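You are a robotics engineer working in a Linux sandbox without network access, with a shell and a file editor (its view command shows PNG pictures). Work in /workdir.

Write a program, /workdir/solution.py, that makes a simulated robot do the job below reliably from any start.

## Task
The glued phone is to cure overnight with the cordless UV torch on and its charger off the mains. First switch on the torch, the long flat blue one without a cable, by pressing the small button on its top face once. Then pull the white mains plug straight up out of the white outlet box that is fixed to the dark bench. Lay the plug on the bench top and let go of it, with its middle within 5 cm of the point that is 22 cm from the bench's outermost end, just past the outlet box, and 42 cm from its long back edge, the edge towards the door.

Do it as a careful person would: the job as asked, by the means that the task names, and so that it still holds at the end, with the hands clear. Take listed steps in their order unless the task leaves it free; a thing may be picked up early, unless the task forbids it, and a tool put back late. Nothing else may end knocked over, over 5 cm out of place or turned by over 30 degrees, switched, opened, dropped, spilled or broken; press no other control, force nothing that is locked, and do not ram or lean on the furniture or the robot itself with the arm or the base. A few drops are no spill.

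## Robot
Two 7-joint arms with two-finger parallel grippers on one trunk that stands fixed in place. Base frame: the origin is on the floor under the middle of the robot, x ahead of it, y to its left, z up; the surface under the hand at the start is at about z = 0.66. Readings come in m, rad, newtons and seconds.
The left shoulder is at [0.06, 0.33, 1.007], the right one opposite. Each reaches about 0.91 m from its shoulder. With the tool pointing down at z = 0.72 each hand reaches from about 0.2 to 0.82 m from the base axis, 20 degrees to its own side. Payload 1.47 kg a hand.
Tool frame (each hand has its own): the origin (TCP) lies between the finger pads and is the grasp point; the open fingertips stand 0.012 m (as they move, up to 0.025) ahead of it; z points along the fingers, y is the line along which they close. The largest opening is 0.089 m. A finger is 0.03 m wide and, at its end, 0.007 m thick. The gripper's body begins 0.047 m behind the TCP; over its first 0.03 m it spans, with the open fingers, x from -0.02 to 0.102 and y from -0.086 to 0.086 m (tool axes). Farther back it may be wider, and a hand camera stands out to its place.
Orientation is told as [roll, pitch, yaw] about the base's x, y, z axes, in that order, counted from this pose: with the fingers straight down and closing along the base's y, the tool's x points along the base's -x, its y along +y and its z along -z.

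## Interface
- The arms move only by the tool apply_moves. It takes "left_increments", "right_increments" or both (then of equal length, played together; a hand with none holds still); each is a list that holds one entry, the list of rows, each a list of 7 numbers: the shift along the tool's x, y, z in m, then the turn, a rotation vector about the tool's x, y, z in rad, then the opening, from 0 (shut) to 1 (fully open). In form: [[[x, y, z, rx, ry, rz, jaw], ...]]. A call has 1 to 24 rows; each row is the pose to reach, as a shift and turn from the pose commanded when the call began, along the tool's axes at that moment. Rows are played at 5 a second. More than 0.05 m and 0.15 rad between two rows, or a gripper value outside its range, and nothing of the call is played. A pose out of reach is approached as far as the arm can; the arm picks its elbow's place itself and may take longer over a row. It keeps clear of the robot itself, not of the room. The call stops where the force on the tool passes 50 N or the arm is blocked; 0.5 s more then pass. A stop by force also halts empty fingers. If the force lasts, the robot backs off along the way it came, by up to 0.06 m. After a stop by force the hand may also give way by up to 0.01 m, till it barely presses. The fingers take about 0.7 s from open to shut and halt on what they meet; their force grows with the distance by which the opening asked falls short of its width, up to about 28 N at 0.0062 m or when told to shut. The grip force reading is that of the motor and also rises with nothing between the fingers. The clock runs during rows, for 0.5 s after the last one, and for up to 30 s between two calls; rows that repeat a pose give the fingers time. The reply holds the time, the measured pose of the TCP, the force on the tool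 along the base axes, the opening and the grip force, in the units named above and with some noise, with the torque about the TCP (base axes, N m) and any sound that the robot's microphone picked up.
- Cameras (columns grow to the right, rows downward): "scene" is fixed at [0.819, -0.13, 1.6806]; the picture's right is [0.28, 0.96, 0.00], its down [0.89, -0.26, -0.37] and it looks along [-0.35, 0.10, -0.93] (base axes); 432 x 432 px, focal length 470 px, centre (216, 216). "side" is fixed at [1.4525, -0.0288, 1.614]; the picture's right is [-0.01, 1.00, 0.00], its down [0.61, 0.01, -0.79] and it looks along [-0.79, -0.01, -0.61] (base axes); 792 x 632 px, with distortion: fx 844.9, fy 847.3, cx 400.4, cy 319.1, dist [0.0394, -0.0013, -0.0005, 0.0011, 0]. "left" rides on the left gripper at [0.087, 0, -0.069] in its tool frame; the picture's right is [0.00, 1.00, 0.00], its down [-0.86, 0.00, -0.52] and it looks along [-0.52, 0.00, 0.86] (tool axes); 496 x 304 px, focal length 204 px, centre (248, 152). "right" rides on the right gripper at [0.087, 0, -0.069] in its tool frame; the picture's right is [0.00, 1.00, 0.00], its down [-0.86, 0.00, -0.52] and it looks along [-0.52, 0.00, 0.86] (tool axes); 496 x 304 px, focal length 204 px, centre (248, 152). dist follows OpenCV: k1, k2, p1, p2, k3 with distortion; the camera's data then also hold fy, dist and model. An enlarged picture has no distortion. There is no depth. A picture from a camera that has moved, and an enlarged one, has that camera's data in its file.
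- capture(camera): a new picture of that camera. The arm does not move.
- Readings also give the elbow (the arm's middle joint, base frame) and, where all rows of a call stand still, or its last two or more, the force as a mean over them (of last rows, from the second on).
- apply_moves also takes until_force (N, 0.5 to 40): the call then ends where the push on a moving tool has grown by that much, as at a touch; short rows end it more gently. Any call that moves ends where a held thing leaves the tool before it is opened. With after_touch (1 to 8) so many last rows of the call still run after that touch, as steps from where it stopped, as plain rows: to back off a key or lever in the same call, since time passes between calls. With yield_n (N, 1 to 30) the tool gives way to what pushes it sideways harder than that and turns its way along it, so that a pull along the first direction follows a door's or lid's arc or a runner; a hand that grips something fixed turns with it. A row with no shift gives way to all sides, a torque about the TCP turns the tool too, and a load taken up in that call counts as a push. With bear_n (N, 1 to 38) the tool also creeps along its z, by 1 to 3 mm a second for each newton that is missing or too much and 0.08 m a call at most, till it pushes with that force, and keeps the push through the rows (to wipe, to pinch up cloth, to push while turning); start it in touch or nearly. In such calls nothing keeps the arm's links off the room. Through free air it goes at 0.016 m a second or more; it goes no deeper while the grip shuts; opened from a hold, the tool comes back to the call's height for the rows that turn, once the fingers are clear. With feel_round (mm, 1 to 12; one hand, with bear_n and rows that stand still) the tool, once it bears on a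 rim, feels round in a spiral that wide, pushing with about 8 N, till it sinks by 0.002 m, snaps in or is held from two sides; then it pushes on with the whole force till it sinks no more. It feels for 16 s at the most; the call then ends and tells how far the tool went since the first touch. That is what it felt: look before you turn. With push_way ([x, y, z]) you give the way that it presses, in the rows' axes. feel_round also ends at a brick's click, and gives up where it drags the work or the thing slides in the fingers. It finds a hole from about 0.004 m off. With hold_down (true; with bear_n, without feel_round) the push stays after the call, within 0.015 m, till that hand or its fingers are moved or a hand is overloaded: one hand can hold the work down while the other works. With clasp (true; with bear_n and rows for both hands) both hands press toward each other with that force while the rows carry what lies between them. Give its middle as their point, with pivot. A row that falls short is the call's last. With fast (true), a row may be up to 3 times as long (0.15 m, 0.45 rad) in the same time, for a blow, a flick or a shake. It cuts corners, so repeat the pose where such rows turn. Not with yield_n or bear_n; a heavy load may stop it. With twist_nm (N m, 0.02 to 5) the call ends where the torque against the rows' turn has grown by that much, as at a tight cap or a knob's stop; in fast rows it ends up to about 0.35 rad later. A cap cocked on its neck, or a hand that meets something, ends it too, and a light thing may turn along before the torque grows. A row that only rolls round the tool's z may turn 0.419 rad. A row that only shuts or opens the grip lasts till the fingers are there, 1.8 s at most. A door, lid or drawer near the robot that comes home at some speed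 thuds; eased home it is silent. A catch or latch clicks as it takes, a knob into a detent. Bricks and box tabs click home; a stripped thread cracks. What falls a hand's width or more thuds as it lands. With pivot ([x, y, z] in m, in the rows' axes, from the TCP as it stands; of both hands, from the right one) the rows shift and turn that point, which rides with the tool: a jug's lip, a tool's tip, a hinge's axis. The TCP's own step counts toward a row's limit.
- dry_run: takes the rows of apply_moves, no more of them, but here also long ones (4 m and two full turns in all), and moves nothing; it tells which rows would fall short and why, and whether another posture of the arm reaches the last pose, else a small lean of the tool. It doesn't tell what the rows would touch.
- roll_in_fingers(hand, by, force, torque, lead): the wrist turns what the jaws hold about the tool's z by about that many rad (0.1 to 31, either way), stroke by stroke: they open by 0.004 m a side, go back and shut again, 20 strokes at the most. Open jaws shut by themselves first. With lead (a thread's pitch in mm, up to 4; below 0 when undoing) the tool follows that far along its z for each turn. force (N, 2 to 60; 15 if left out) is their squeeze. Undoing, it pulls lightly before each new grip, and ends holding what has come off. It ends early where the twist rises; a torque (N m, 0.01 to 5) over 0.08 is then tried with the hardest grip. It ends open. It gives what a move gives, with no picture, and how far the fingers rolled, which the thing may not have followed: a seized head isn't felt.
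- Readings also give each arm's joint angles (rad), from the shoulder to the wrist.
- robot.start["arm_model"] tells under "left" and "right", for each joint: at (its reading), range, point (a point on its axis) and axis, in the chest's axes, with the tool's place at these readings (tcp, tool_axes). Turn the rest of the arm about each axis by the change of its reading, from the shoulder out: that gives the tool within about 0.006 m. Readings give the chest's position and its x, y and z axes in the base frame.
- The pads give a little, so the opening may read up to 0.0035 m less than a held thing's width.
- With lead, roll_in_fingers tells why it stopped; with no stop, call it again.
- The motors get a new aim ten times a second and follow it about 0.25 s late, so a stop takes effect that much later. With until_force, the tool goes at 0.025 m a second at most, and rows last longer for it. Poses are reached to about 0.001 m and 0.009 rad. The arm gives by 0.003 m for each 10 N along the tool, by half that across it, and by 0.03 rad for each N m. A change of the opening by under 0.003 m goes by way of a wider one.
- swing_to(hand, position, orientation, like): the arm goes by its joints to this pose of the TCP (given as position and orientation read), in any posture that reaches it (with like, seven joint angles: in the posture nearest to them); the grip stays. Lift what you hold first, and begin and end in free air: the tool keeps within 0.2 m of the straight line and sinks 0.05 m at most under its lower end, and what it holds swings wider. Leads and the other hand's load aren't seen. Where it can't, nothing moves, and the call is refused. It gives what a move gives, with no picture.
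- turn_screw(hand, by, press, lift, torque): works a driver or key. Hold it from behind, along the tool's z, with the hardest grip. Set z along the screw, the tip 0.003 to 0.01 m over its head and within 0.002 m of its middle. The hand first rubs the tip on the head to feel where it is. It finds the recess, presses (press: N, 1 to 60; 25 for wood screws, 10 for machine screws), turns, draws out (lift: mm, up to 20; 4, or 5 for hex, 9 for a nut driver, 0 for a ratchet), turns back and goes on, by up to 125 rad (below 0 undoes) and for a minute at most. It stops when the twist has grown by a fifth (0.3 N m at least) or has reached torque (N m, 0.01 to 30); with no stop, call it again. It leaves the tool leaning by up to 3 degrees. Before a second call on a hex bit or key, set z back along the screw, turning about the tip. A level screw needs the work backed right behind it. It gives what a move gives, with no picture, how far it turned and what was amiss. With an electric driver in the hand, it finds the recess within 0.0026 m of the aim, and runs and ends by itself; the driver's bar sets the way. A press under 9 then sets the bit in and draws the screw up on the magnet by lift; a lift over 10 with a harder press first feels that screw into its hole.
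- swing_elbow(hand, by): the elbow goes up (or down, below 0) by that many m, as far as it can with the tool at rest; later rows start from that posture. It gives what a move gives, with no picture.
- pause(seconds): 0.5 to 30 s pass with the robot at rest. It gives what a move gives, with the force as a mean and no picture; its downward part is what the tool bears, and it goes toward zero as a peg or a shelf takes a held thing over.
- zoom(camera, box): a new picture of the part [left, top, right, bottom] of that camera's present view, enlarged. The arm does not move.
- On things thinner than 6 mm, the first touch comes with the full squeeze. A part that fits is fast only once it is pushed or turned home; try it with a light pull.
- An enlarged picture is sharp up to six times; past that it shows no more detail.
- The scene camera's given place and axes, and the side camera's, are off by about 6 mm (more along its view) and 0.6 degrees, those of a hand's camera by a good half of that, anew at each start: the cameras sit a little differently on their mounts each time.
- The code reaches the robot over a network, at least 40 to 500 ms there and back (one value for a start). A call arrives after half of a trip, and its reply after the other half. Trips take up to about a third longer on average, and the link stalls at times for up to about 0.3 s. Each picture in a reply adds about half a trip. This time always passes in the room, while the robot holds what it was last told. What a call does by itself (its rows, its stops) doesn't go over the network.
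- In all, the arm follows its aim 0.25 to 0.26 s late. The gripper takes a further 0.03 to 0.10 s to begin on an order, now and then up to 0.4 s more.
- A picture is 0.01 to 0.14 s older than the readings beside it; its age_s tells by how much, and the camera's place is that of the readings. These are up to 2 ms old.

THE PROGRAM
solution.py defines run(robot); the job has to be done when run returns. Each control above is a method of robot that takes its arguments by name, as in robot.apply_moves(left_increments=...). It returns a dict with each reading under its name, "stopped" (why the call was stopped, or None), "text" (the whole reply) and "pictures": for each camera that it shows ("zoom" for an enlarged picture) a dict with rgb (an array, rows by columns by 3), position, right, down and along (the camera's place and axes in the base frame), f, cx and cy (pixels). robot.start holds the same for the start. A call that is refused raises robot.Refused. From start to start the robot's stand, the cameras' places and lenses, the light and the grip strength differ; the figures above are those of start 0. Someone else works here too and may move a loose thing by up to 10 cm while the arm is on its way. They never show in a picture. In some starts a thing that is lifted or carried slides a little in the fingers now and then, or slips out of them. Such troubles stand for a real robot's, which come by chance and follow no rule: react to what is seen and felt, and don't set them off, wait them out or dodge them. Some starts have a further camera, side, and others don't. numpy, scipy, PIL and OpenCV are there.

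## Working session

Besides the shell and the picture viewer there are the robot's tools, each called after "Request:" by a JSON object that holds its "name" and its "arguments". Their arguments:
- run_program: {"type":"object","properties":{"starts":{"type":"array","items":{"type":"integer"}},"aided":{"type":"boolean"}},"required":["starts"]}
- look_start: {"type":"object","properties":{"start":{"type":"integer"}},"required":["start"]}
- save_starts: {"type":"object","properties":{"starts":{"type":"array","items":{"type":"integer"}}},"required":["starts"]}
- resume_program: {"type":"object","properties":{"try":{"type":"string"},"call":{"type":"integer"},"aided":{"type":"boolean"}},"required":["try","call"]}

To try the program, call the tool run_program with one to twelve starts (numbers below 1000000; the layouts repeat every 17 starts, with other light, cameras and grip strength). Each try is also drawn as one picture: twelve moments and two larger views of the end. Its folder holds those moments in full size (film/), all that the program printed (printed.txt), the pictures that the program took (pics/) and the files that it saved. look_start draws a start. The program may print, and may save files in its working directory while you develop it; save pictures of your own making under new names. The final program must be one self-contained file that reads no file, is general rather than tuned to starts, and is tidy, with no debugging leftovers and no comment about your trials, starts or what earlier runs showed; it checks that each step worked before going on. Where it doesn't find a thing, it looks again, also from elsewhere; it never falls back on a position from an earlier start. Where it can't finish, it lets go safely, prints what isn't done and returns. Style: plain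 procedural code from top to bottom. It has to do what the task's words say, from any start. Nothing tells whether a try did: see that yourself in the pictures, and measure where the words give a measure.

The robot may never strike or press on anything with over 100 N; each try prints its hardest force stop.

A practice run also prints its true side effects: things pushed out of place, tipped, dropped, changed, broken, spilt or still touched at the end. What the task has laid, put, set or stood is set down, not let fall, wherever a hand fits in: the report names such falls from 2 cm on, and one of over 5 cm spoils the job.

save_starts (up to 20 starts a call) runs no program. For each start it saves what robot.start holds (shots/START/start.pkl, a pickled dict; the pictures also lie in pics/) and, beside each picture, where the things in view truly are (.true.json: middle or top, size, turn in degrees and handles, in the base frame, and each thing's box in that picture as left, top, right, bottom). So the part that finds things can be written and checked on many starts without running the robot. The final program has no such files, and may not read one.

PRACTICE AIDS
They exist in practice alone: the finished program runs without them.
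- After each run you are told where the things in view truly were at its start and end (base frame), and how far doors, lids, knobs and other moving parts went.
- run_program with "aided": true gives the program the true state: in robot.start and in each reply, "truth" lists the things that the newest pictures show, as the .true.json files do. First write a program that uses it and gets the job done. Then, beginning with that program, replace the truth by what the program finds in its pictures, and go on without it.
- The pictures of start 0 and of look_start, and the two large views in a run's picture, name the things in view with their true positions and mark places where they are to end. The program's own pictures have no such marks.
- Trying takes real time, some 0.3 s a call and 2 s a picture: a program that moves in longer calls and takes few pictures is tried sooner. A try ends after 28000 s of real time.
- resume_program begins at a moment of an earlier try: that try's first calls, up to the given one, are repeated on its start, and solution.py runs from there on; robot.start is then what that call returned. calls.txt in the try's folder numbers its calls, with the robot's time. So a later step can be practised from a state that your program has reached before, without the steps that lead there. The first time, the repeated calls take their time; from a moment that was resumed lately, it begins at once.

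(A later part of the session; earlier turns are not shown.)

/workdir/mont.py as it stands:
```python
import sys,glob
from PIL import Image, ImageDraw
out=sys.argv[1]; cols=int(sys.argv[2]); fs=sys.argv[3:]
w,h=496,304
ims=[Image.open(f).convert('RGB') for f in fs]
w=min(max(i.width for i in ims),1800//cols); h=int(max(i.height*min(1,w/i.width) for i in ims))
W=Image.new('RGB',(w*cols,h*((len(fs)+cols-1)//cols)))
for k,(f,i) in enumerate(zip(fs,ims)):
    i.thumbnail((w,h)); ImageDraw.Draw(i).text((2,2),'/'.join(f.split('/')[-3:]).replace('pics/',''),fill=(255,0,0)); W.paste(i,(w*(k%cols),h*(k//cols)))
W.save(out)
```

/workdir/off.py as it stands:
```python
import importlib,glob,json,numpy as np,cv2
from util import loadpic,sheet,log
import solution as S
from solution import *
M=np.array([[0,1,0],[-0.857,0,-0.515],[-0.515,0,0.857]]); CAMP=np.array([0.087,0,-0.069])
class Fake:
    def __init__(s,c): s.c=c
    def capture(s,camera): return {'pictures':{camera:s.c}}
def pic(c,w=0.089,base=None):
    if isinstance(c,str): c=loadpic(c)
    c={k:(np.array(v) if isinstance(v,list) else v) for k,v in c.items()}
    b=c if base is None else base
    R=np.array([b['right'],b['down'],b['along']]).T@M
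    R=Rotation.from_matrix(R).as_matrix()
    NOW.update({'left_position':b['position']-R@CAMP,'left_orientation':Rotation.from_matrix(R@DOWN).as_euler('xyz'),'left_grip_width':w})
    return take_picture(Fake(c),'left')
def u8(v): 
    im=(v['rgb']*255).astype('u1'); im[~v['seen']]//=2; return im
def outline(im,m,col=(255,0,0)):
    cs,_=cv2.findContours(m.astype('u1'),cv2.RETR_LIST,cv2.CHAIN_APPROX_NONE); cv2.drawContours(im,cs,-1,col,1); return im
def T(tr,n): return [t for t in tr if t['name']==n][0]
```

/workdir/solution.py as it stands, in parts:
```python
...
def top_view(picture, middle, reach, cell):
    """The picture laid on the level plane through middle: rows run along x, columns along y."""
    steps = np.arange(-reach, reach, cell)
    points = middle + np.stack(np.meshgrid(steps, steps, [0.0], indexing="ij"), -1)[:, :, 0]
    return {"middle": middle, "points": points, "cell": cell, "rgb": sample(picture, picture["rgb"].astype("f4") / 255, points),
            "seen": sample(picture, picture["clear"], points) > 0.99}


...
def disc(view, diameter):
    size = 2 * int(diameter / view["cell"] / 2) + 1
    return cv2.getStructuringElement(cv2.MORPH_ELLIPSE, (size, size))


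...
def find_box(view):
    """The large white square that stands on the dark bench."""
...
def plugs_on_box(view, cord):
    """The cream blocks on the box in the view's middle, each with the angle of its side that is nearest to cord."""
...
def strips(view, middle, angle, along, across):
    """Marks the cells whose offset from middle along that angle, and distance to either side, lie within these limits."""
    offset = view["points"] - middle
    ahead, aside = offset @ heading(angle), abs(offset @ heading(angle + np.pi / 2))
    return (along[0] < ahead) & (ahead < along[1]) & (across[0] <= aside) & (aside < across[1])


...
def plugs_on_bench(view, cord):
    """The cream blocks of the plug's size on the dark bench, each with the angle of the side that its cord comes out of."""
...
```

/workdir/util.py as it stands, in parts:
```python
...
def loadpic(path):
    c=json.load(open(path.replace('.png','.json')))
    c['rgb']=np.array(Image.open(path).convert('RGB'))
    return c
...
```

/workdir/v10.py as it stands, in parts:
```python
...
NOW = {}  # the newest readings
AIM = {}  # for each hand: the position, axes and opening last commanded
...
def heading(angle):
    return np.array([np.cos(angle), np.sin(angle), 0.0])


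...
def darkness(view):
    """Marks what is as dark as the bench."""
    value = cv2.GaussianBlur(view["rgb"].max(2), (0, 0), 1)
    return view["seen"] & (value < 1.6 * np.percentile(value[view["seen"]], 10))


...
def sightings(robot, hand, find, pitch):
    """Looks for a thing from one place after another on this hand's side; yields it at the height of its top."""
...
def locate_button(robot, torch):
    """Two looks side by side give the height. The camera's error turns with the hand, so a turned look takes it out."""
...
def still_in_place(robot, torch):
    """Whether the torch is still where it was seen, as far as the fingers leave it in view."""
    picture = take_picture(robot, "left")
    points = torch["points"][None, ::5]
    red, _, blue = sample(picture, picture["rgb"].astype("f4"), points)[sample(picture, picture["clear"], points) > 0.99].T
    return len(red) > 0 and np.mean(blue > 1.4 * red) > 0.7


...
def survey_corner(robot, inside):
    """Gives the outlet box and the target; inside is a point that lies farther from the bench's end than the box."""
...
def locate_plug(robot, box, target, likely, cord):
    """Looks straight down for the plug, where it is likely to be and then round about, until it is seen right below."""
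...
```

View /tmp/m.png

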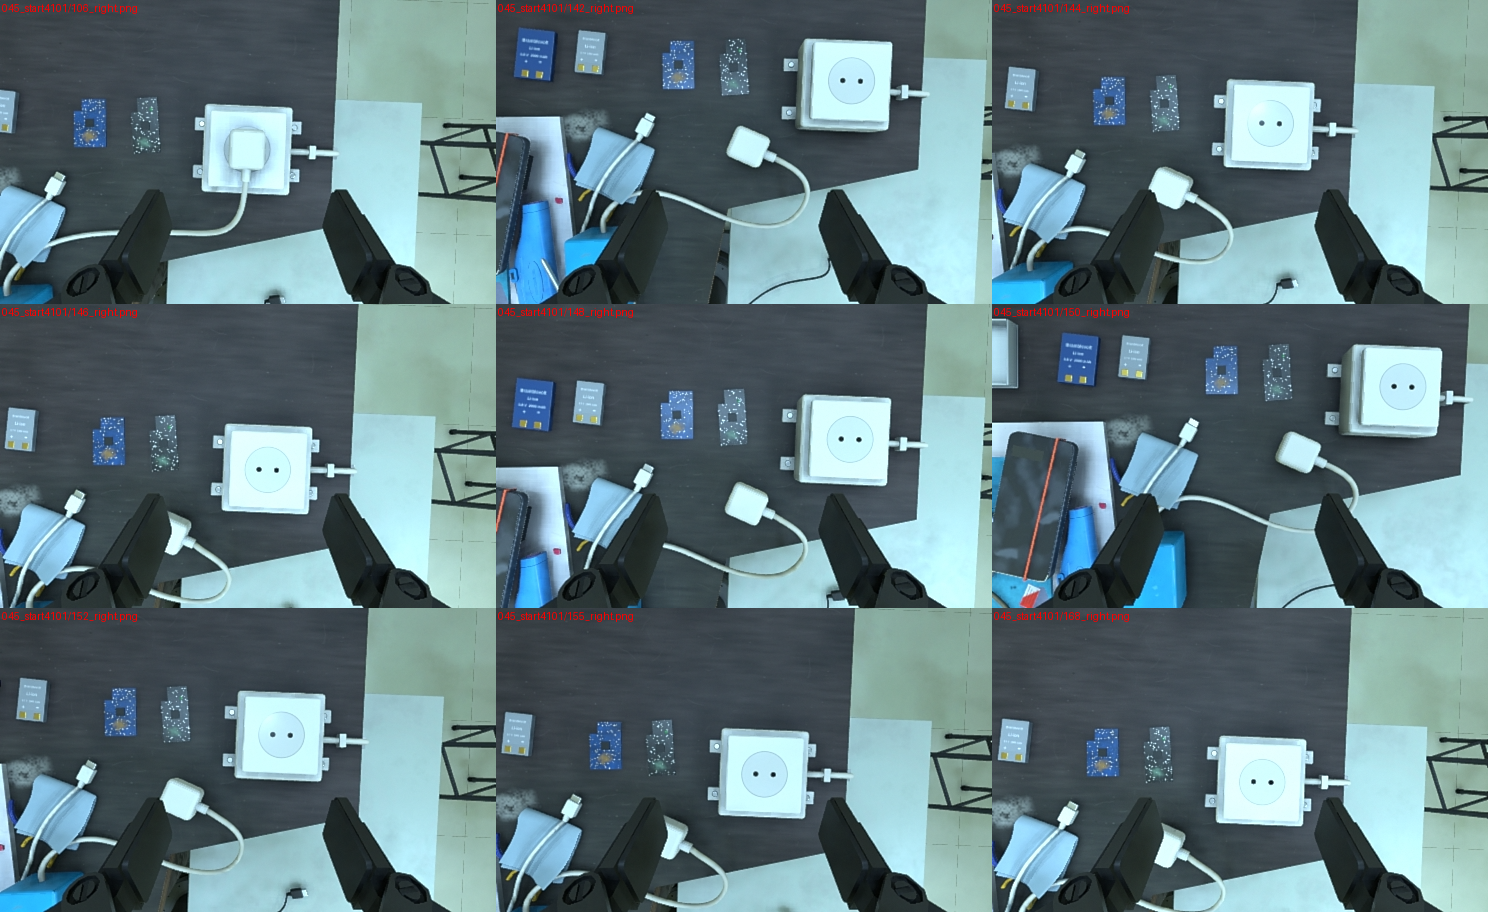

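```bash
cd /workdir; grep -n "def strips" -A48 solution.py; cat > t21.py <<'E'
from off import *
for n in (106,142,144,146,148,150,152,155,168,170):
    p=pic(f'runs/045_start4101/pics/{n}_right.png'); spot=np.append(p['position'][:2],0.82)
    on_box=np.array([.70,-.25,p['position'][2]-0.21])
    v=top_view(p,on_box,0.11,0.001)
    a=plugs_on_box(v,4.3)
    vb=top_view(p,np.append(spot[:2],0.802),0.16,0.001)
    b=plugs_on_bench(vb,4.3)
    print(n,p['position'].round(3),[(q['middle'].round(3),round(q['length'],3),round(q['width'],3),q['seated']) for q in a],[(q['middle'].round(3),round(q['length'],3)) for q in b])
    box=find_box(v)
    if box:
        rgb = cv2.GaussianBlur(v["rgb"], (0, 0), 1)
        tint = 1 - 2 * rgb[..., 2] / (rgb[..., 0] + rgb[..., 1] + 1e-6)
        face = cv2.erode(box["mask"].astype("u1"), disc(v, 0.008)) > 0
        white = np.percentile(tint[face], 25)
        cream = cv2.erode(np.where(face, tint, white), disc(v, 0.024)).max()
        socket = rgb[strips(v, box["middle"], 0, (-0.02, 0.02), (0, 0.02))].max(1)
        print('    white',round(white,3),'cream',round(cream,3),'hole',round(socket.min()/np.median(socket),3))
    m=np.linalg.norm((vb['points']-[.63,-.142,0])[...,:2],axis=2)<0.012
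    if m.any(): c=vb['rgb'][m].mean(0); print('    plug rgb',c.round(3),round(c[0]/c[2],3))
E
python t21.py
```

```text
293:def strips(view, middle, angle, along, across):
294-    """Marks the cells whose offset from middle along that angle, and distance to either side, lie within these limits."""
295-    offset = view["points"] - middle
296-    ahead, aside = offset @ heading(angle), abs(offset @ heading(angle + np.pi / 2))
297-    return (along[0] < ahead) & (ahead < along[1]) & (across[0] <= aside) & (aside < across[1])
298-
299-
300-def free_grasp(view, middle, angle):
301-    """The spot near a loose plug's middle from which both fingers come down on bare bench."""
302-    taken = ~darkness(view)
303-    spots = [middle + about_up(angle) @ [ahead, aside, 0]
304-             for ahead in np.arange(-0.012, 0.013, 0.004) for aside in (-0.005, 0, 0.005)]
305-    return min(spots, key=lambda spot: taken[strips(view, spot, angle, (-0.021, 0.019), (0.029, 0.046))].mean()
306-               + 2 * apart(spot, middle))
307-
308-
309-def plugs_on_bench(view, cord):
310-    """The cream blocks of the plug's size on the dark bench, each with the angle of the side that its cord comes out of."""
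311-    pale = cv2.GaussianBlur(view["rgb"].min(2), (0, 0), 1)
312-    low, high = np.percentile(pale[view["seen"]], [10, 99.5])
313-    found = []
314-    for share in (0.3, 0.45, 0.6, 0.75):
315-        white = view["seen"] & (pale > low + share * (high - low))
316-        for part in patches(view, white, 0.018):
317-            red, _, blue = view["rgb"][part["mask"]].mean(0)
318-            if not (0.022 < part["width"] and 0.033 < part["length"] < 0.06 and part["fill"] > 0.75 and red > 0.85 * blue
319-                    and apart(part["middle"], view["middle"]) < 0.125 and dark_around(view, part, 0.014) > 0.45):
320-                continue
321-            stubs = {side: white[strips(view, part["middle"], side, (0.023, 0.031), (0, 0.004))].mean()
322-                     - white[strips(view, part["middle"], side, (0.023, 0.031), (0.009, 0.015))].mean()
323-                     for side in part["angle"] + np.arange(4) * np.pi / 2}
324-            angle = max(stubs, key=lambda side: stubs[side] + 0.5 * np.cos(side - cord))
325-            if stubs[angle] > 0.15:
326-                found.append({**part, "angle": angle, "grasp": free_grasp(view, part["middle"], angle), "seated": False})
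327-    return found
328-
329-
330-def find_edge(view, box, outward):
331-    """The outermost straight edge of the dark bench that faces roughly outward: its outward normal and its points."""
332-    labels, _ = ndimage.label(cv2.morphologyEx(darkness(view).astype("u1"), cv2.MORPH_OPEN, disc(view, 0.01)))
333-    around = np.unique(labels[(labels > 0) & (np.linalg.norm((view["points"] - box)[..., :2], axis=2) < 0.1)])
334-    if not around.any():
335-        return None
336-    bench = labels == max(around, key=lambda label: np.sum(labels == label))
337-    hull = cv2.fillConvexPoly(np.zeros(bench.shape, "u1"), cv2.convexHull(cv2.findNonZero(bench.astype("u1"))), 1)
338-    rim = view["points"][bench & ~ndimage.binary_erosion(bench) & ~ndimage.binary_erosion(hull, iterations=3)
339-                         & ndimage.binary_erosion(view["seen"], iterations=3)]
340-    edge = rim[:0]
341-    for angle in outward + np.arange(-0.6, 0.6, 0.005):
106 [ 0.704 -0.25   1.018] [(array([ 0.706, -0.25 ,  0.808]), 0.04, 0.034, np.True_)] []
    white -0.177 cream -0.097 hole 0.766
    plug rgb [0.134 0.17  0.167] 0.802
142 [ 0.626 -0.139  1.019] [(array([ 0.678, -0.22 ,  0.809]), 0.034, 0.034, np.False_)] []
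    white -0.171 cream -0.116 hole 0.289
    plug rgb [0.801 0.982 0.999] 0.802
144 [ 0.675 -0.219  1.019] [(array([ 0.722, -0.228,  0.809]), 0.04, 0.036, np.False_)] []
    white -0.117 cream -0.079 hole 0.35
    plug rgb [0.839 0.999 0.999] 0.84
146 [ 0.721 -0.229  1.019] [] []
    white -0.1 cream -0.091 hole 0.268
    plug rgb [0.319 0.38  0.376] 0.847
148 [ 0.685 -0.137  1.018] [] []
    white -0.122 cream -0.099 hole 0.239
    plug rgb [0.821 0.997 0.999] 0.822
150 [ 0.625 -0.079  1.019] [(array([ 0.676, -0.212,  0.809]), 0.042, 0.032, np.False_)] []
    white -0.169 cream -0.107 hole 0.234
    plug rgb [0.779 0.95  0.992] 0.785
152 [ 0.678 -0.216  1.02 ] [(array([ 0.724, -0.226,  0.81 ]), 0.036, 0.033, np.False_)] []
    white -0.161 cream -0.104 hole 0.331
    plug rgb [0.8   0.98  0.999] 0.801
155 [ 0.722 -0.228  1.02 ] [(array([ 0.682, -0.272,  0.81 ]), 0.029, 0.029, np.False_), (array([ 0.682, -0.224,  0.81 ]), 0.03, 0.029, np.False_), (array([ 0.73 , -0.272,  0.81 ]), 0.029, 0.029, np.False_)] []
    white -0.176 cream -0.126 hole 0.238
    plug rgb [0.329 0.407 0.409] 0.806
168 [ 0.728 -0.224  1.02 ] [] []
    white -0.093 cream -0.076 hole 0.248
    plug rgb [0.521 0.603 0.601] 0.867
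170 [ 0.79  -0.223  1.018] [] []
    white -0.176 cream -0.148 hole 0.223
    plug rgb [0.784 0.961 0.999] 0.785
```

```bash
cd /workdir; ls runs | awk -F_ '{print $1}' | uniq -c | tr '\n' ' '; echo; cat t19.py | head -40; echo ------; cat t20.py | head -40; echo -----; sed -n 90,112p runs/045_start4101/calls.txt | cut -c1-160
```

```text
      1 002       1 003       1 004       1 005       1 006       1 007      12 008       1 009       1 010       2 011       4 012       8 013       1 014       1 015      12 016      12 017       1 018       1 019       1 020       1 021       1 022       6 023       6 024       1 025       1 026       5 027       8 028       8 029       3 030       1 031       1 032       1 033       1 034       1 035       1 036       1 037       1 038       1 039       1 040       1 041       3 042       1 043      12 044      12 045 
from off import *
import sys,io,contextlib
for s in (105,201,202,203,207,208):
    fs=sorted(glob.glob(f'runs/023_start{s}/pics/*right.png'))[5:]
    last=None
    for f in fs:
        p=pic(f)
        if last is not None and np.linalg.norm(last-p['position'])<0.001: continue
        last=p['position']; spot=np.append(last[:2],0.82)
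        b=io.StringIO()
        with contextlib.redirect_stdout(b):
            found=plugs_on_box(top_view(p,np.array({105:[.742,-.2,.82],207:[.742,-.2,.82],201:[.695,-.25,.81],208:[.695,-.25,.82]}.get(s,[.69,-.2,.82])),0.11,0.001),3.9)+plugs_on_bench(top_view(p,spot-[0,0,0.02],0.16,0.001),3.9)
        plug = min(found, default=None, key=lambda part: apart(part["middle"], spot)+ 2 * abs(part["length"] - PLUG_LENGTH) + 2 * abs(part["width"] - PLUG_WIDTH))
        if plug and 'stub' in plug: print(round(plug['stub'],2),[('far',round(q['stub'],2)) for q in found if 'stub' in q and apart(q['middle'],plug['middle'])>0.015] or '',end=' ')
------
import numpy as np, cv2, glob, solution as S, off
from solution import *
for n in (146,148,150,152,155,168):
    p=off.load(f'runs/045_start4101/pics/{n}_right.png') if hasattr(off,'load') else None
    print(n,p is not None)
-----
90 141.8 s apply_moves
91 143.1 s apply_moves
92 144.3 s apply_moves
93 147.9 s apply_moves
94 149.4 s apply_moves
95 150.2 s apply_moves
96 151.9 s apply_moves
97 152.8 s apply_moves
98 154.4 s apply_moves
99 155.2 s apply_moves
100 158.8 s apply_moves
101 160.4 s apply_moves
102 165.8 s apply_moves
103 170.0 s apply_moves
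104 175.4 s apply_moves
105 179.3 s apply_moves
106 180.6 s apply_moves
107 182.1 s apply_moves
108 184.3 s apply_moves
109 186.5 s apply_moves
110 189.3 s apply_moves
111 190.4 s apply_moves
112 193.4 s apply_moves
```

```bash
cd /workdir; for d in runs/044_* runs/045_*; do echo $d $(ls $d/pics | grep png | grep -v '^000' | sed 's/.png//' | tr '\n' ' '); done | cut -c1-260; nproc
```

```text
runs/044_start301 003_left 005_left 008_left 009_zoom 011_left 012_zoom 015_left 016_zoom 021_left 094_right 096_right 099_right 101_right 105_right 135_right
runs/044_start302 003_left 005_left 008_left 009_zoom 011_left 012_zoom 015_left 016_zoom 021_left 096_right 098_right 100_right 103_right 107_right 143_right
runs/044_start303 003_left 005_left 008_left 009_zoom 011_left 012_zoom 015_left 016_zoom 021_left 087_right 089_right 092_right 094_right 098_right 133_right
runs/044_start304 003_left 005_left 008_left 009_zoom 011_left 012_zoom 015_left 016_zoom 021_left 090_right 093_right 095_right 097_right 101_right 138_right
runs/044_start305 003_left 006_left 008_left 010_zoom 012_left 013_zoom 016_left 017_zoom 022_left 095_right 097_right 100_right 102_right 106_right 142_right
runs/044_start306 003_left 005_left 008_left 009_zoom 012_left 013_zoom 016_left 017_zoom 022_left 102_right 104_right 106_right 109_right 113_right 148_right
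runs/044_start307 003_left 006_left 009_left 010_zoom 012_left 013_zoom 016_left 017_zoom 022_left 111_right 114_right 116_right 118_right 122_right 151_right
runs/044_start308 003_left 005_left 008_left 009_zoom 011_left 012_zoom 015_left 016_zoom 021_left 097_right 099_right 101_right 104_right 108_right 144_right
runs/044_start309 003_left 005_left 008_left 009_zoom 011_left 012_zoom 015_left 016_zoom 021_left 100_right 103_right 105_right 108_right 112_right 142_right
runs/044_start310 003_left 006_left 009_left 010_zoom 012_left 013_zoom 016_left 017_zoom 022_left 099_right 101_right 104_right 106_right 110_right 145_right
runs/044_start311 003_left 005_left 008_left 009_zoom 011_left 012_zoom 015_left 016_zoom 021_left 102_right 105_right 107_right 110_right 114_right 149_right
runs/044_start312 003_left 005_left 008_left 009_zoom 011_left 012_zoom 015_left 016_zoom 021_left 104_right 107_right 109_right 111_right 116_right 150_right
runs/045_start10767 003_left 006_left 009_left 010_zoom 012_left 013_zoom 016_left 017_zoom 022_left 111_right 113_right 116_right 118_right 122_right 151_right
runs/045_start21878 003_left 006_left 009_left 010_zoom 012_left 013_zoom 016_left 017_zoom 022_left 107_right 109_right 112_right 114_right 118_right 147_right
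runs/045_start32989 003_left 005_left 008_left 009_zoom 011_left 012_zoom 015_left 016_zoom 021_left 110_right 112_right 115_right 117_right 121_right 156_right
runs/045_start4101 003_left 005_left 008_left 009_zoom 011_left 012_zoom 015_left 016_zoom 021_left 095_right 098_right 100_right 102_right 106_right 142_right 144_right 146_right 148_right 150_right 152_right 155_right 168_right 170_right 172_right 174_right 
runs/045_start43090 003_left 005_left 008_left 009_zoom 011_left 012_zoom 015_left 016_zoom 021_left 087_right 089_right 092_right 094_right 098_right 128_right
runs/045_start5212 003_left 005_left 008_left 009_zoom 011_left 012_zoom 015_left 016_zoom 021_left 103_right 105_right 107_right 110_right 114_right 146_right
runs/045_start54111 003_left 005_left 008_left 009_zoom 011_left 012_zoom 015_left 016_zoom 021_left 089_right 091_right 094_right 096_right 098_right 100_right 104_right 139_right
runs/045_start6323 003_left 006_left 009_left 010_zoom 012_left 013_zoom 016_left 017_zoom 022_left 106_right 108_right 111_right 113_right 117_right 151_right
runs/045_start65222 003_left 005_left 008_left 009_zoom 011_left 012_zoom 015_left 016_zoom 021_left 104_right 106_right 109_right 111_right 115_right 150_right
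runs/045_start7434 003_left 005_left 008_left 009_zoom 011_left 012_zoom 015_left 016_zoom 021_left 108_right 110_right 112_right 115_right 119_right 154_right
runs/045_start8545 003_left 006_left 009_left 010_zoom 012_left 013_zoom 016_left 017_zoom 022_left 111_right 113_right 116_right 118_right 122_right 157_right
runs/045_start9656 003_left 005_left 008_left 009_zoom 011_left 012_zoom 015_left 016_zoom 021_left 097_right 099_right 101_right 104_right 108_right 144_right
2
```

```bash
cd /workdir; cat > t22.py <<'E'
from off import *
import os
def sets():
    for d in sorted(glob.glob('runs/044_*')+glob.glob('runs/045_*')):
        fs=sorted(f for f in glob.glob(d+'/pics/*right.png') if not os.path.basename(f).startswith('000'))
        if d.endswith('4101'): fs=fs[:6]
        yield d,fs[-2],fs[-1]
if __name__=='__main__':
  for d,seat,end in sets():
    p=pic(end); ps=pic(seat); spot=np.append(p['position'][:2],0.802)
    vb=top_view(p,spot,0.16,0.001)
    m=np.linalg.norm((vb['points']-spot)[...,:2],axis=2)<0.01
    c=vb['rgb'][m].mean(0); b=np.median(vb['rgb'][darkness(vb)],axis=0); b=vb['rgb'][darkness(vb)].mean(0)
    on_box=ps['position']-[0,0,0.21]
    v=top_view(p,on_box,0.11,0.001); box=find_box(v)
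    w=v['rgb'][box['mask']].mean(0) if box else np.full(3,np.nan)
    print(d[5:].ljust(15),'plug',c.round(2),round(c[0]/c[2],2),'bench',b.round(2),round(b[0]/b[2],2),'box',w.round(2),round(w[0]/w[2],2),'rel',round(c[0]/c[2]/(b[0]/b[2]),2),'false on box',len(plugs_on_box(v,4.3)))
E
python t22.py
```

```text
044_start301    plug [0.77 0.78 0.76] 1.01 bench [0.22 0.21 0.21] 1.02 box [0.76 0.78 0.79] 0.97 rel 0.99 false on box 0
044_start302    plug [0.84 0.88 0.86] 0.98 bench [0.24 0.24 0.25] 0.98 box [0.83 0.87 0.88] 0.94 rel 1.0 false on box 0
044_start303    plug [0.86 0.88 0.85] 1.02 bench [0.24 0.24 0.23] 1.04 box [0.82 0.84 0.83] 0.98 rel 0.98 false on box 0
044_start304    plug [0.86 0.87 0.85] 1.01 bench [0.25 0.24 0.24] 1.03 box [0.82 0.84 0.85] 0.97 rel 0.98 false on box 0
044_start305    plug [0.87 0.89 0.86] 1.0 bench [0.25 0.25 0.24] 1.03 box [0.82 0.85 0.85] 0.97 rel 0.97 false on box 0
044_start306    plug [0.82 0.8  0.75] 1.09 bench [0.24 0.22 0.21] 1.11 box [0.83 0.82 0.8 ] 1.04 rel 0.98 false on box 0
044_start307    plug [0.91 0.92 0.89] 1.02 bench [0.26 0.25 0.25] 1.03 box [0.81 0.83 0.81] 1.0 rel 0.99 false on box 0
044_start308    plug [0.8  0.83 0.81] 0.99 bench [0.24 0.24 0.24] 0.98 box [0.83 0.86 0.88] 0.94 rel 1.01 false on box 0
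044_start309    plug [0.8  0.79 0.76] 1.05 bench [0.23 0.22 0.22] 1.07 box [0.8 0.8 0.8] 1.0 rel 0.98 false on box 0
044_start310    plug [0.85 0.89 0.87] 0.98 bench [0.24 0.25 0.25] 0.98 box [0.82 0.87 0.86] 0.95 rel 1.01 false on box 0
044_start311    plug [1. 1. 1.] 1.0 bench [0.35 0.33 0.32] 1.09 box [0.96 0.96 0.95] 1.01 rel 0.91 false on box 0
044_start312    plug [0.72 0.73 0.72] 1.01 bench [0.21 0.2  0.21] 1.01 box [0.74 0.76 0.77] 0.96 rel 1.0 false on box 0
045_start10767  plug [0.8  0.81 0.78] 1.02 bench [0.23 0.22 0.22] 1.04 box [0.78 0.8  0.79] 0.98 rel 0.98 false on box 0
045_start21878  plug [0.78 0.79 0.77] 1.0 bench [0.22 0.21 0.22] 1.01 box [0.77 0.79 0.8 ] 0.96 rel 1.0 false on box 0
045_start32989  plug [0.81 0.84 0.85] 0.95 bench [0.22 0.22 0.23] 0.95 box [0.71 0.74 0.76] 0.94 rel 1.0 false on box 0
045_start4101   plug [0.8  0.98 1.  ] 0.8 bench [0.22 0.27 0.29] 0.76 box [0.75 0.91 0.93] 0.8 rel 1.06 false on box 1
045_start43090  plug [0.75 0.77 0.76] 1.0 bench [0.21 0.21 0.21] 1.01 box [0.68 0.7  0.7 ] 0.98 rel 0.99 false on box 1
045_start5212   plug [0.73 0.75 0.72] 1.02 bench [0.2  0.19 0.19] 1.04 box [0.66 0.67 0.66] 1.0 rel 0.98 false on box 0
045_start54111  plug [0.71 0.71 0.67] 1.06 bench [0.21 0.2  0.19] 1.08 box [0.74 0.74 0.73] 1.01 rel 0.99 false on box 0
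045_start6323   plug [0.85 0.85 0.84] 1.02 bench [0.25 0.24 0.24] 1.03 box [0.84 0.85 0.86] 0.98 rel 0.99 false on box 0
045_start65222  plug [0.85 0.84 0.79] 1.09 bench [0.24 0.23 0.22] 1.11 box [0.84 0.84 0.8 ] 1.04 rel 0.98 false on box 0
045_start7434   plug [0.84 0.85 0.8 ] 1.05 bench [0.25 0.24 0.23] 1.08 box [0.85 0.87 0.85] 1.0 rel 0.98 false on box 0
045_start8545   plug [0.83 0.86 0.84] 0.99 bench [0.23 0.23 0.23] 1.01 box [0.81 0.84 0.84] 0.96 rel 0.99 false on box 0
045_start9656   plug [0.79 0.82 0.79] 1.0 bench [0.22 0.22 0.22] 1.03 box [0.73 0.76 0.75] 0.98 rel 0.97 false on box 0
```

```bash
cd /workdir; ls shots | tr '\n' ' '; cat > t23.py <<'E'
import glob,numpy as np,sys,re
from PIL import Image
seen={}
for f in sorted(glob.glob('runs/*/pics/000_left.png')+glob.glob('shots/*/pics/000_left.png')):
    s=int(re.search(r'(?:start|shots/)(\d+)',f).group(1))
    seen.setdefault(s,f)
rows=[]
for s,f in sorted(seen.items()):
    r=[s]
    for cam in ('left','right'):
        try: im=np.array(Image.open(f.replace('left',cam)).convert('RGB')).astype(float)+1
        except: continue
        ok=(im.max(2)<245)&(im.min(2)>30)
        r+= [np.median(im[ok][:,0]/im[ok][:,1]),np.median(im[ok][:,2]/im[ok][:,1]),np.percentile(im.mean(2),90),(im.max(2)>250).mean()]
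    if len(r)==9: rows.append(r)
rows=np.array(rows); np.set_printoptions(suppress=True,precision=2,linewidth=150)
print(len(rows)); print(np.percentile(rows[:,1:],[0,5,25,50,75,95,100],axis=0))
med=np.median(rows,0); sd=(np.percentile(rows,75,axis=0)-np.percentile(rows,25,axis=0))/1.35+1e-2
z=abs(rows-med)/sd
for r in rows[(z[:,[1,2,3,5,6,7]]>2.8).any(1)]: print(r)
E
python t23.py
```

```text
0 1 10 11 12 13 14 15 16 2 3 4 5 6 7 8 9 65
[[  0.9    0.92 150.33   0.     0.81   0.89 134.     0.  ]
 [  0.94   0.93 162.13   0.     0.95   0.9  153.2    0.  ]
 [  0.97   0.95 175.     0.     0.97   0.94 173.     0.  ]
 [  0.98   0.97 182.33   0.     0.98   0.95 184.67   0.  ]
 [  1.02   0.99 190.33   0.     1.     0.96 192.33   0.  ]
 [  1.04   1.01 206.6    0.01   1.02   0.99 207.     0.01]
 [  1.06   1.02 233.     0.06   1.06   1.03 218.67   0.02]]
[  7.     0.97   0.98 150.33   0.     0.99   0.94 192.33   0.  ]
[  9.     0.95   0.98 233.     0.06   0.99   0.94 186.33   0.  ]
[201.     0.98   0.98 193.     0.     0.97   0.95 140.33   0.  ]
[212.     0.98   1.   170.33   0.     0.99   0.98 134.     0.  ]
[4101.      0.97    0.99  202.      0.      0.81    1.03  201.67    0.02]
```

```bash
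cd /workdir; cat > replay.py <<'E'
"""Replays the pictures of recorded tries through the finders, with an added colour cast."""
import sys,glob,os,importlib.util,numpy as np,cv2,pickle
from multiprocessing import Pool
from util import loadpic
from scipy.spatial.transform import Rotation
cv2.setNumThreads(1)
spec=importlib.util.spec_from_file_location('S',sys.argv[1]); S=importlib.util.module_from_spec(spec); spec.loader.exec_module(S)
M=np.array([[0,1,0],[-0.857,0,-0.515],[-0.515,0,0.857]]); CAMP=np.array([0.087,0,-0.069])
class Out(Exception): pass
class Bot:
    def __init__(s,fs,gain): s.fs=list(fs); s.gain=gain; s.w=0.089
    def load(s):
        if not s.fs: raise Out()
        c=loadpic(s.fs.pop(0)); c={k:(np.array(v) if isinstance(v,list) else v) for k,v in c.items()}
        c['rgb']=s.gain(c['rgb']) if callable(s.gain) else (c['rgb']*np.array(s.gain)).clip(0,255).round().astype('u1'); return c
    def capture(s,camera):
        c=s.load(); R=Rotation.from_matrix(np.array([c['right'],c['down'],c['along']]).T@M).as_matrix()
        S.NOW.update({camera+'_position':c['position']-R@CAMP,camera+'_orientation':Rotation.from_matrix(R@S.DOWN).as_euler('xyz'),camera+'_grip_width':s.w})
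        return {'pictures':{camera:c}}
    def zoom(s,camera,box): return {'pictures':{'zoom':s.load()}}
S.move=lambda *a,**k: True
S.shift=lambda *a,**k: True
def one(job):
    d,gain=job
    if isinstance(gain,str): gain=FILTERS[gain]
    fs=sorted(f for f in glob.glob(d+'/pics/*.png') if not os.path.basename(f).startswith('000'))
    L=[f for f in fs if 'right' not in os.path.basename(f)]; R=[f for f in fs if 'right' in os.path.basename(f)]
    if d.endswith('4101'): R=R[:6]
    for h in ('left','right'): S.AIM[h]=(np.array([.5,0,1.06]),S.DOWN,1)
    if hasattr(S,'BALANCE'): S.BALANCE.clear()
    o={}
    try:
        torch=next(S.sightings(Bot(L[:2],gain),'left',S.find_torch,0.0)); o['torch']=torch['middle']
        b=S.locate_button(Bot(L[2:8],gain),torch)
        if b is not None:
            o['button']=b['middle']; o['side']=b['side']
            bot=Bot(L[8:],gain); bot.w=0.0
            o['still']=bool(S.still_in_place(bot,b))
    except Out: pass
    try:
        box,target=S.survey_corner(Bot(R[:-2],gain),np.array([.6,.15,.78])); o['box']=box['middle']; o['cord']=box['angle']; o['target']=target
        try: p=S.locate_plug(Bot(R[-2:-1],gain),box,target,box['middle'],box['angle']); o['seat']=p['middle']; o['seated']=p['seated']; o['sa']=p['angle']
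        except Out: pass
        c=loadpic(R[-1]); 
        way=(target-box['middle'])*[1,1,0]; cord=box['angle']+1.2*np.sign(np.cross(way,S.heading(box['angle']))[2])
        p=S.locate_plug(Bot(R[-1:],gain),box,target,np.array(c['position']),cord); o['end']=p['middle']; o['ea']=p['angle']
    except (Out,S.NotDone): pass
    return o
def blur(im): return cv2.GaussianBlur(im,(0,0),1.0)
def grain(im): return (im+np.random.default_rng(1).normal(0,7,im.shape)).clip(0,255).astype('u1')
FILTERS={'blur':blur,'grain':grain}
if __name__=='__main__':
    ds=sorted(glob.glob('runs/044_*')+glob.glob('runs/045_*'))[::int(sys.argv[2])]
    if 'runs/045_start4101' not in ds: ds.append('runs/045_start4101')
    gains=[(1,1,1)]+eval(sys.argv[3]) if len(sys.argv)>3 else [(1,1,1),(.8,1,1.05),(1.2,1,.97),(1,1,.8),(.97,1,1.2),(1,.85,1),(1,1.15,1),(1.15,1,.85),(.65,.65,.65),(1.3,1.3,1.3),'blur','grain']
    with Pool(2) as P:
        base=None
        for g in gains:
            res=P.map(one,[(d,g) for d in ds])
            if base is None: base=res
            bad=[]
            for d,a,b in zip(ds,base,res):
                if d.endswith('4101') and g!=(1,1,1): continue
                w=[]
                for k,tol in (('torch',.02),('button',.002),('box',.012),('target',.012),('seat',.004),('end',.005)):
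                    if k not in b: w.append('no '+k)
                    elif k in a and np.linalg.norm((a[k]-b[k])[:2])>tol: w.append(f'{k} {1000*np.linalg.norm((a[k]-b[k])[:2]):.0f}mm')
                if 'no torch' in w: w.remove('no button')
                if 'no box' in w: w=[x for x in w if x not in('no target','no seat','no end')]
                for k in ('still','seated'):
                    if k in b and not b[k]: w.append('not '+k)
                if 'side' in a and 'side' in b and a['side']!=b['side']: w.append('side')
                for k in ('cord','sa','ea'):
                    if k in a and k in b and np.cos(a[k]-b[k])<0.98: w.append(k)
                if w: bad.append(d[14:]+':'+','.join(w))
            print(g,len(bad),'of',len(ds),'|',' ; '.join(bad),flush=True)
E
export OMP_NUM_THREADS=1 OPENBLAS_NUM_THREADS=1; time timeout 560 python replay.py v10.py 2
```

```text
(1, 1, 1) 1 of 13 | 4101:no end
(0.8, 1, 1.05) 12 of 13 | 301:no end ; 303:no end ; 305:no end ; 307:no end ; 309:no end ; 311:seat 5mm,no end ; 10767:no end ; 32989:no end ; 43090:no end ; 54111:no end ; 65222:no end ; 8545:no end
(1.2, 1, 0.97) 3 of 13 | 305:seat 5mm ; 307:seat 5mm ; 311:seat 9mm,not seated
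(1, 1, 0.8) 10 of 13 | 301:no button ; 303:no torch ; 305:no torch ; 309:no torch ; 311:seat 4mm ; 10767:no torch ; 43090:no button ; 54111:no torch ; 65222:no torch ; 8545:no torch
(0.97, 1, 1.2) 10 of 13 | 301:no box ; 303:no end ; 305:no end ; 307:no torch ; 309:no box ; 311:torch 95mm,seat 6mm ; 10767:no box ; 32989:torch 96mm,no button,no box ; 43090:no box ; 8545:no box
(1, 0.85, 1) 2 of 13 | 32989:torch 237mm,no button ; 65222:no button
(1, 1.15, 1) 2 of 13 | 307:seat 6mm ; 311:seat 8mm,not seated
(1.15, 1, 0.85) 1 of 13 | 311:seat 8mm,not seated
(0.65, 0.65, 0.65) 0 of 13 | 
(1.3, 1.3, 1.3) 1 of 13 | 311:seat 5mm
blur 0 of 13 | 
grain 1 of 13 | 311:seat 5mm
real	8m5.063s
user	14m55.568s
sys	0m13.926s
```

```bash
cd /workdir; cat > t24.py <<'E'
from off import *
import os
for d in sorted(glob.glob('runs/044_*')+glob.glob('runs/045_*')):
    out=[]
    for hand in ('left','right'):
        fs=sorted(f for f in glob.glob(d+f'/pics/*{hand}.png') if not os.path.basename(f).startswith('000'))
        for f in (fs[0],fs[1],fs[-2]):
            p=pic(f); px=p['rgb'][p['clear']>0].astype('f4')+1
            c=np.median(px/px.mean(1,keepdims=True),0)
            v=px.max(1); dk=px[(v<np.percentile(v,25))&(v>np.percentile(v,5))].mean(0)
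            out.append(f'{c[0]/c[1]:.2f},{c[2]/c[1]:.2f}/{dk[0]/dk[1]:.2f},{dk[2]/dk[1]:.2f}')
        out.append('|')
    print(d[14:].ljust(6),'  '.join(out))
E
python t24.py; python mont.py /tmp/m.png 3 runs/044_start301/pics/003_left.png runs/044_start302/pics/003_left.png runs/044_start303/pics/003_left.png runs/044_start301/pics/094_right.png runs/044_start302/pics/096_right.png runs/045_start43090/pics/128_right.png
```

```text
301    0.98,1.01/1.04,1.00  0.97,1.00/1.04,1.00  0.94,1.03/0.99,1.01  |  1.00,0.93/1.06,0.97  1.00,0.95/1.06,0.98  1.02,0.98/1.04,1.00  |
302    0.97,0.99/1.03,0.99  0.95,0.99/1.03,0.99  0.93,1.01/0.98,1.00  |  0.97,0.93/1.02,0.97  0.97,0.94/1.03,0.98  0.99,0.99/1.01,1.01  |
303    0.98,0.96/1.04,0.95  0.97,0.96/1.04,0.95  0.94,0.98/0.98,0.96  |  1.00,0.92/1.05,0.96  1.01,0.93/1.05,0.97  1.02,0.96/1.05,0.99  |
304    0.99,0.99/1.05,0.98  0.97,0.98/1.04,0.98  0.95,1.00/0.99,0.99  |  1.01,0.92/1.06,0.98  1.01,0.94/1.07,0.98  1.03,0.98/1.06,1.01  |
305    1.02,0.96/1.08,0.95  1.00,0.95/1.08,0.95  0.98,0.97/1.02,0.97  |  0.99,0.91/1.04,0.96  1.00,0.92/1.04,0.97  1.01,0.96/1.04,0.99  |
306    1.00,0.97/1.06,0.96  0.97,0.96/1.05,0.96  0.96,0.99/1.01,0.98  |  1.03,0.89/1.09,0.92  1.03,0.90/1.10,0.93  1.05,0.94/1.08,0.96  |
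307    0.90,1.04/0.95,1.04  0.89,1.04/0.95,1.03  0.85,1.06/0.90,1.04  |  1.01,0.92/1.06,0.97  1.01,0.94/1.06,0.97  1.03,0.97/1.05,1.00  |
308    1.02,0.95/1.09,0.94  1.00,0.94/1.08,0.94  0.98,0.97/1.02,0.96  |  0.99,0.93/1.04,0.98  0.99,0.95/1.05,0.99  1.00,1.00/1.02,1.02  |
309    0.96,0.99/1.02,0.98  0.94,0.97/1.02,0.98  0.93,1.01/0.98,1.00  |  1.03,0.91/1.08,0.95  1.03,0.93/1.09,0.96  1.05,0.97/1.08,0.99  |
310    1.01,0.98/1.08,0.97  1.00,0.97/1.08,0.97  0.97,1.00/1.01,0.99  |  0.97,0.93/1.02,0.97  0.97,0.94/1.01,0.98  0.98,0.98/1.01,1.00  |
311    0.94,1.02/0.99,1.01  0.92,1.01/0.99,1.01  0.90,1.03/0.94,1.02  |  1.02,0.87/1.06,0.92  1.02,0.89/1.07,0.93  1.03,0.93/1.05,0.95  |
312    0.98,0.99/1.05,0.99  0.96,0.98/1.04,0.98  0.95,1.01/1.00,1.00  |  0.99,0.93/1.03,0.97  0.99,0.95/1.05,0.98  1.01,0.99/1.03,1.01  |
10767  1.03,0.96/1.10,0.95  1.01,0.95/1.09,0.95  1.00,0.98/1.05,0.97  |  1.00,0.91/1.05,0.95  1.00,0.93/1.06,0.96  1.02,0.96/1.04,0.99  |
21878  1.01,0.94/1.08,0.92  0.99,0.93/1.07,0.92  0.97,0.95/1.01,0.94  |  1.00,0.93/1.04,0.98  1.00,0.94/1.05,0.98  1.01,0.99/1.03,1.01  |
32989  0.93,1.02/0.99,1.02  0.91,1.00/0.98,1.01  0.90,1.03/0.95,1.02  |  0.98,0.96/1.03,0.99  0.98,0.97/1.04,1.00  1.00,1.02/1.03,1.04  |
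4101   0.98,1.00/1.04,1.00  0.97,1.00/1.04,0.99  0.94,1.02/0.98,1.01  |  0.83,1.02/0.87,1.03  0.83,1.03/0.87,1.05  0.84,1.06/0.86,1.09  |
43090  0.98,1.01/1.04,1.00  0.97,1.00/1.04,1.00  0.94,1.02/0.98,1.01  |  1.00,0.94/1.05,0.98  1.00,0.95/1.06,0.99  1.02,0.99/1.04,1.01  |
5212   1.00,0.97/1.05,0.97  0.98,0.97/1.05,0.96  0.95,0.98/0.99,0.97  |  1.00,0.91/1.06,0.95  1.01,0.93/1.06,0.96  1.02,0.97/1.05,0.99  |
54111  1.01,0.97/1.08,0.97  0.99,0.96/1.07,0.97  0.98,0.99/1.03,0.98  |  1.02,0.90/1.07,0.94  1.02,0.91/1.08,0.95  1.04,0.95/1.07,0.97  |
6323   0.98,0.98/1.04,0.97  0.96,0.97/1.03,0.97  0.94,0.99/0.98,0.98  |  1.02,0.93/1.08,0.98  1.02,0.95/1.08,0.99  1.04,0.99/1.06,1.02  |
65222  1.02,0.96/1.08,0.95  1.01,0.96/1.08,0.95  0.98,0.98/1.02,0.97  |  1.03,0.88/1.09,0.92  1.03,0.90/1.09,0.93  1.05,0.93/1.07,0.95  |
7434   0.99,0.95/1.05,0.94  0.97,0.94/1.05,0.94  0.95,0.96/0.99,0.95  |  1.02,0.89/1.08,0.93  1.02,0.91/1.08,0.94  1.04,0.95/1.06,0.97  |
8545   1.01,0.97/1.08,0.96  0.99,0.96/1.07,0.96  0.97,0.99/1.01,0.98  |  0.99,0.92/1.04,0.96  0.99,0.94/1.05,0.97  1.00,0.98/1.03,1.00  |
9656   1.05,0.92/1.13,0.91  1.03,0.91/1.12,0.91  1.02,0.93/1.07,0.93  |  0.99,0.91/1.03,0.95  0.99,0.92/1.04,0.96  1.01,0.96/1.03,0.99  |
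```

View /tmp/m.png

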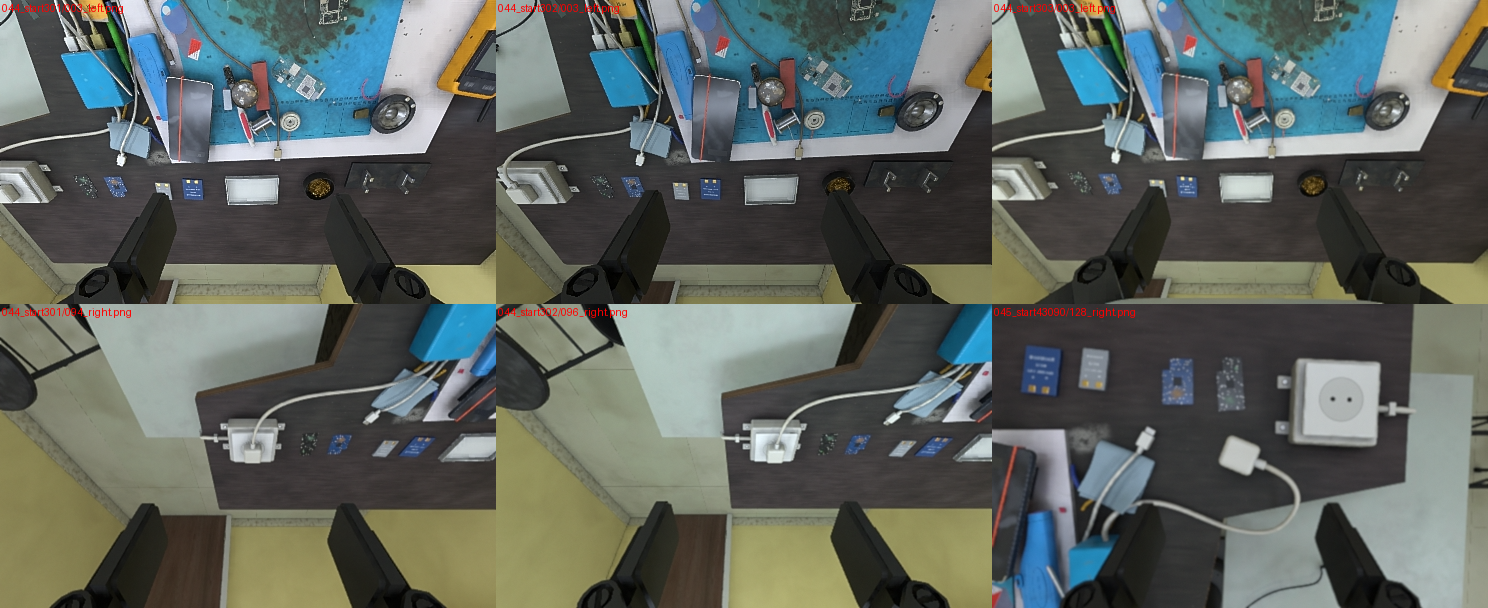

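```bash
cd /workdir; cat > t25.py <<'E'
from off import *
from t22 import sets
for d,seat,end in sets():
    ps=pic(seat); on_box=ps['position']-[0,0,0.21]; o=[]
    for p in (ps,pic(end)):
        v=top_view(p,on_box,0.11,0.001); box=find_box(v)
        rgb = cv2.GaussianBlur(v["rgb"], (0, 0), 1)
        face = cv2.erode(box["mask"].astype("u1"), disc(v, 0.008)) > 0
        socket = rgb[strips(v, box["middle"], 0, (-0.02, 0.02), (0, 0.02))].max(1)
        tint = 1 - 2 * rgb[..., 2] / (rgb[..., 0] + rgb[..., 1] + 1e-6)
        white = np.percentile(tint[face], 25)
        cream = cv2.erode(np.where(face, tint, white), disc(v, 0.024)).max()
        f=plugs_on_box(v,4.3)
        o.append(f"hole {socket.min()/np.median(socket):.2f} glare {np.mean(rgb[face].max(1)>0.98):.2f} tint {cream-white:.3f} "+str([((q['middle']-box['middle'])[:2]*1000).round(1).tolist() for q in f]).ljust(18))
    print(d[14:].ljust(6),' | '.join(o))
E
python t25.py
```

```text
301    hole 0.60 glare 0.00 tint 0.050 [[-0.5, 1.0]]      | hole 0.29 glare 0.00 tint 0.014 []                
302    hole 0.54 glare 0.01 tint 0.050 [[0.5, -0.5]]      | hole 0.31 glare 0.23 tint 0.012 []                
303    hole 0.54 glare 0.00 tint 0.048 [[0.0, 0.5]]       | hole 0.24 glare 0.00 tint 0.020 []                
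304    hole 0.53 glare 0.00 tint 0.049 [[0.0, 0.0]]       | hole 0.33 glare 0.00 tint 0.017 []                
305    hole 0.52 glare 0.05 tint 0.042 [[0.5, 1.0]]       | hole 0.39 glare 0.00 tint 0.020 []                
306    hole 0.51 glare 0.00 tint 0.048 [[1.5, 0.0]]       | hole 0.27 glare 0.00 tint 0.013 []                
307    hole 0.53 glare 0.15 tint 0.046 [[1.0, 0.0]]       | hole 0.25 glare 0.00 tint 0.008 []                
308    hole 0.49 glare 0.02 tint 0.052 [[1.0, -0.5]]      | hole 0.29 glare 0.24 tint 0.010 []                
309    hole 0.53 glare 0.00 tint 0.045 [[1.5, 0.5]]       | hole 0.28 glare 0.00 tint 0.017 []                
310    hole 0.54 glare 0.00 tint 0.051 [[2.0, -0.5]]      | hole 0.36 glare 0.16 tint 0.010 []                
311    hole 0.70 glare 0.49 tint 0.030 [[-5.0, 0.0]]      | hole 0.33 glare 0.84 tint 0.000 []                
312    hole 0.52 glare 0.00 tint 0.050 [[1.0, 0.0]]       | hole 0.18 glare 0.00 tint 0.007 []                
10767  hole 0.51 glare 0.00 tint 0.048 [[0.0, -0.5]]      | hole 0.27 glare 0.00 tint 0.012 []                
21878  hole 0.53 glare 0.00 tint 0.049 [[0.5, 1.0]]       | hole 0.21 glare 0.00 tint 0.017 []                
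32989  hole 0.59 glare 0.00 tint 0.052 [[1.5, -1.5]]      | hole 0.28 glare 0.00 tint 0.001 []                
4101   hole 0.77 glare 0.62 tint 0.080 [[0.5, 0.5]]       | hole 0.27 glare 0.74 tint 0.054 [[-21.7, 21.0]]   
43090  hole 0.65 glare 0.00 tint 0.049 [[0.5, -0.0]]      | hole 0.45 glare 0.00 tint 0.004 [[0.0, 0.0]]      
5212   hole 0.49 glare 0.00 tint 0.049 [[1.8, -0.0]]      | hole 0.21 glare 0.00 tint 0.008 []                
54111  hole 0.49 glare 0.00 tint 0.046 [[2.5, 1.0]]       | hole 0.28 glare 0.00 tint 0.013 []                
6323   hole 0.61 glare 0.00 tint 0.049 [[-0.5, 0.0]]      | hole 0.40 glare 0.00 tint 0.011 []                
65222  hole 0.57 glare 0.00 tint 0.045 [[0.5, 1.0]]       | hole 0.25 glare 0.00 tint 0.014 []                
7434   hole 0.56 glare 0.01 tint 0.045 [[0.5, 0.0]]       | hole 0.26 glare 0.00 tint 0.023 []                
8545   hole 0.47 glare 0.00 tint 0.050 [[0.5, 1.0]]       | hole 0.26 glare 0.00 tint 0.015 []                
9656   hole 0.56 glare 0.00 tint 0.044 [[0.9, 1.5]]       | hole 0.26 glare 0.00 tint 0.015 []                
```

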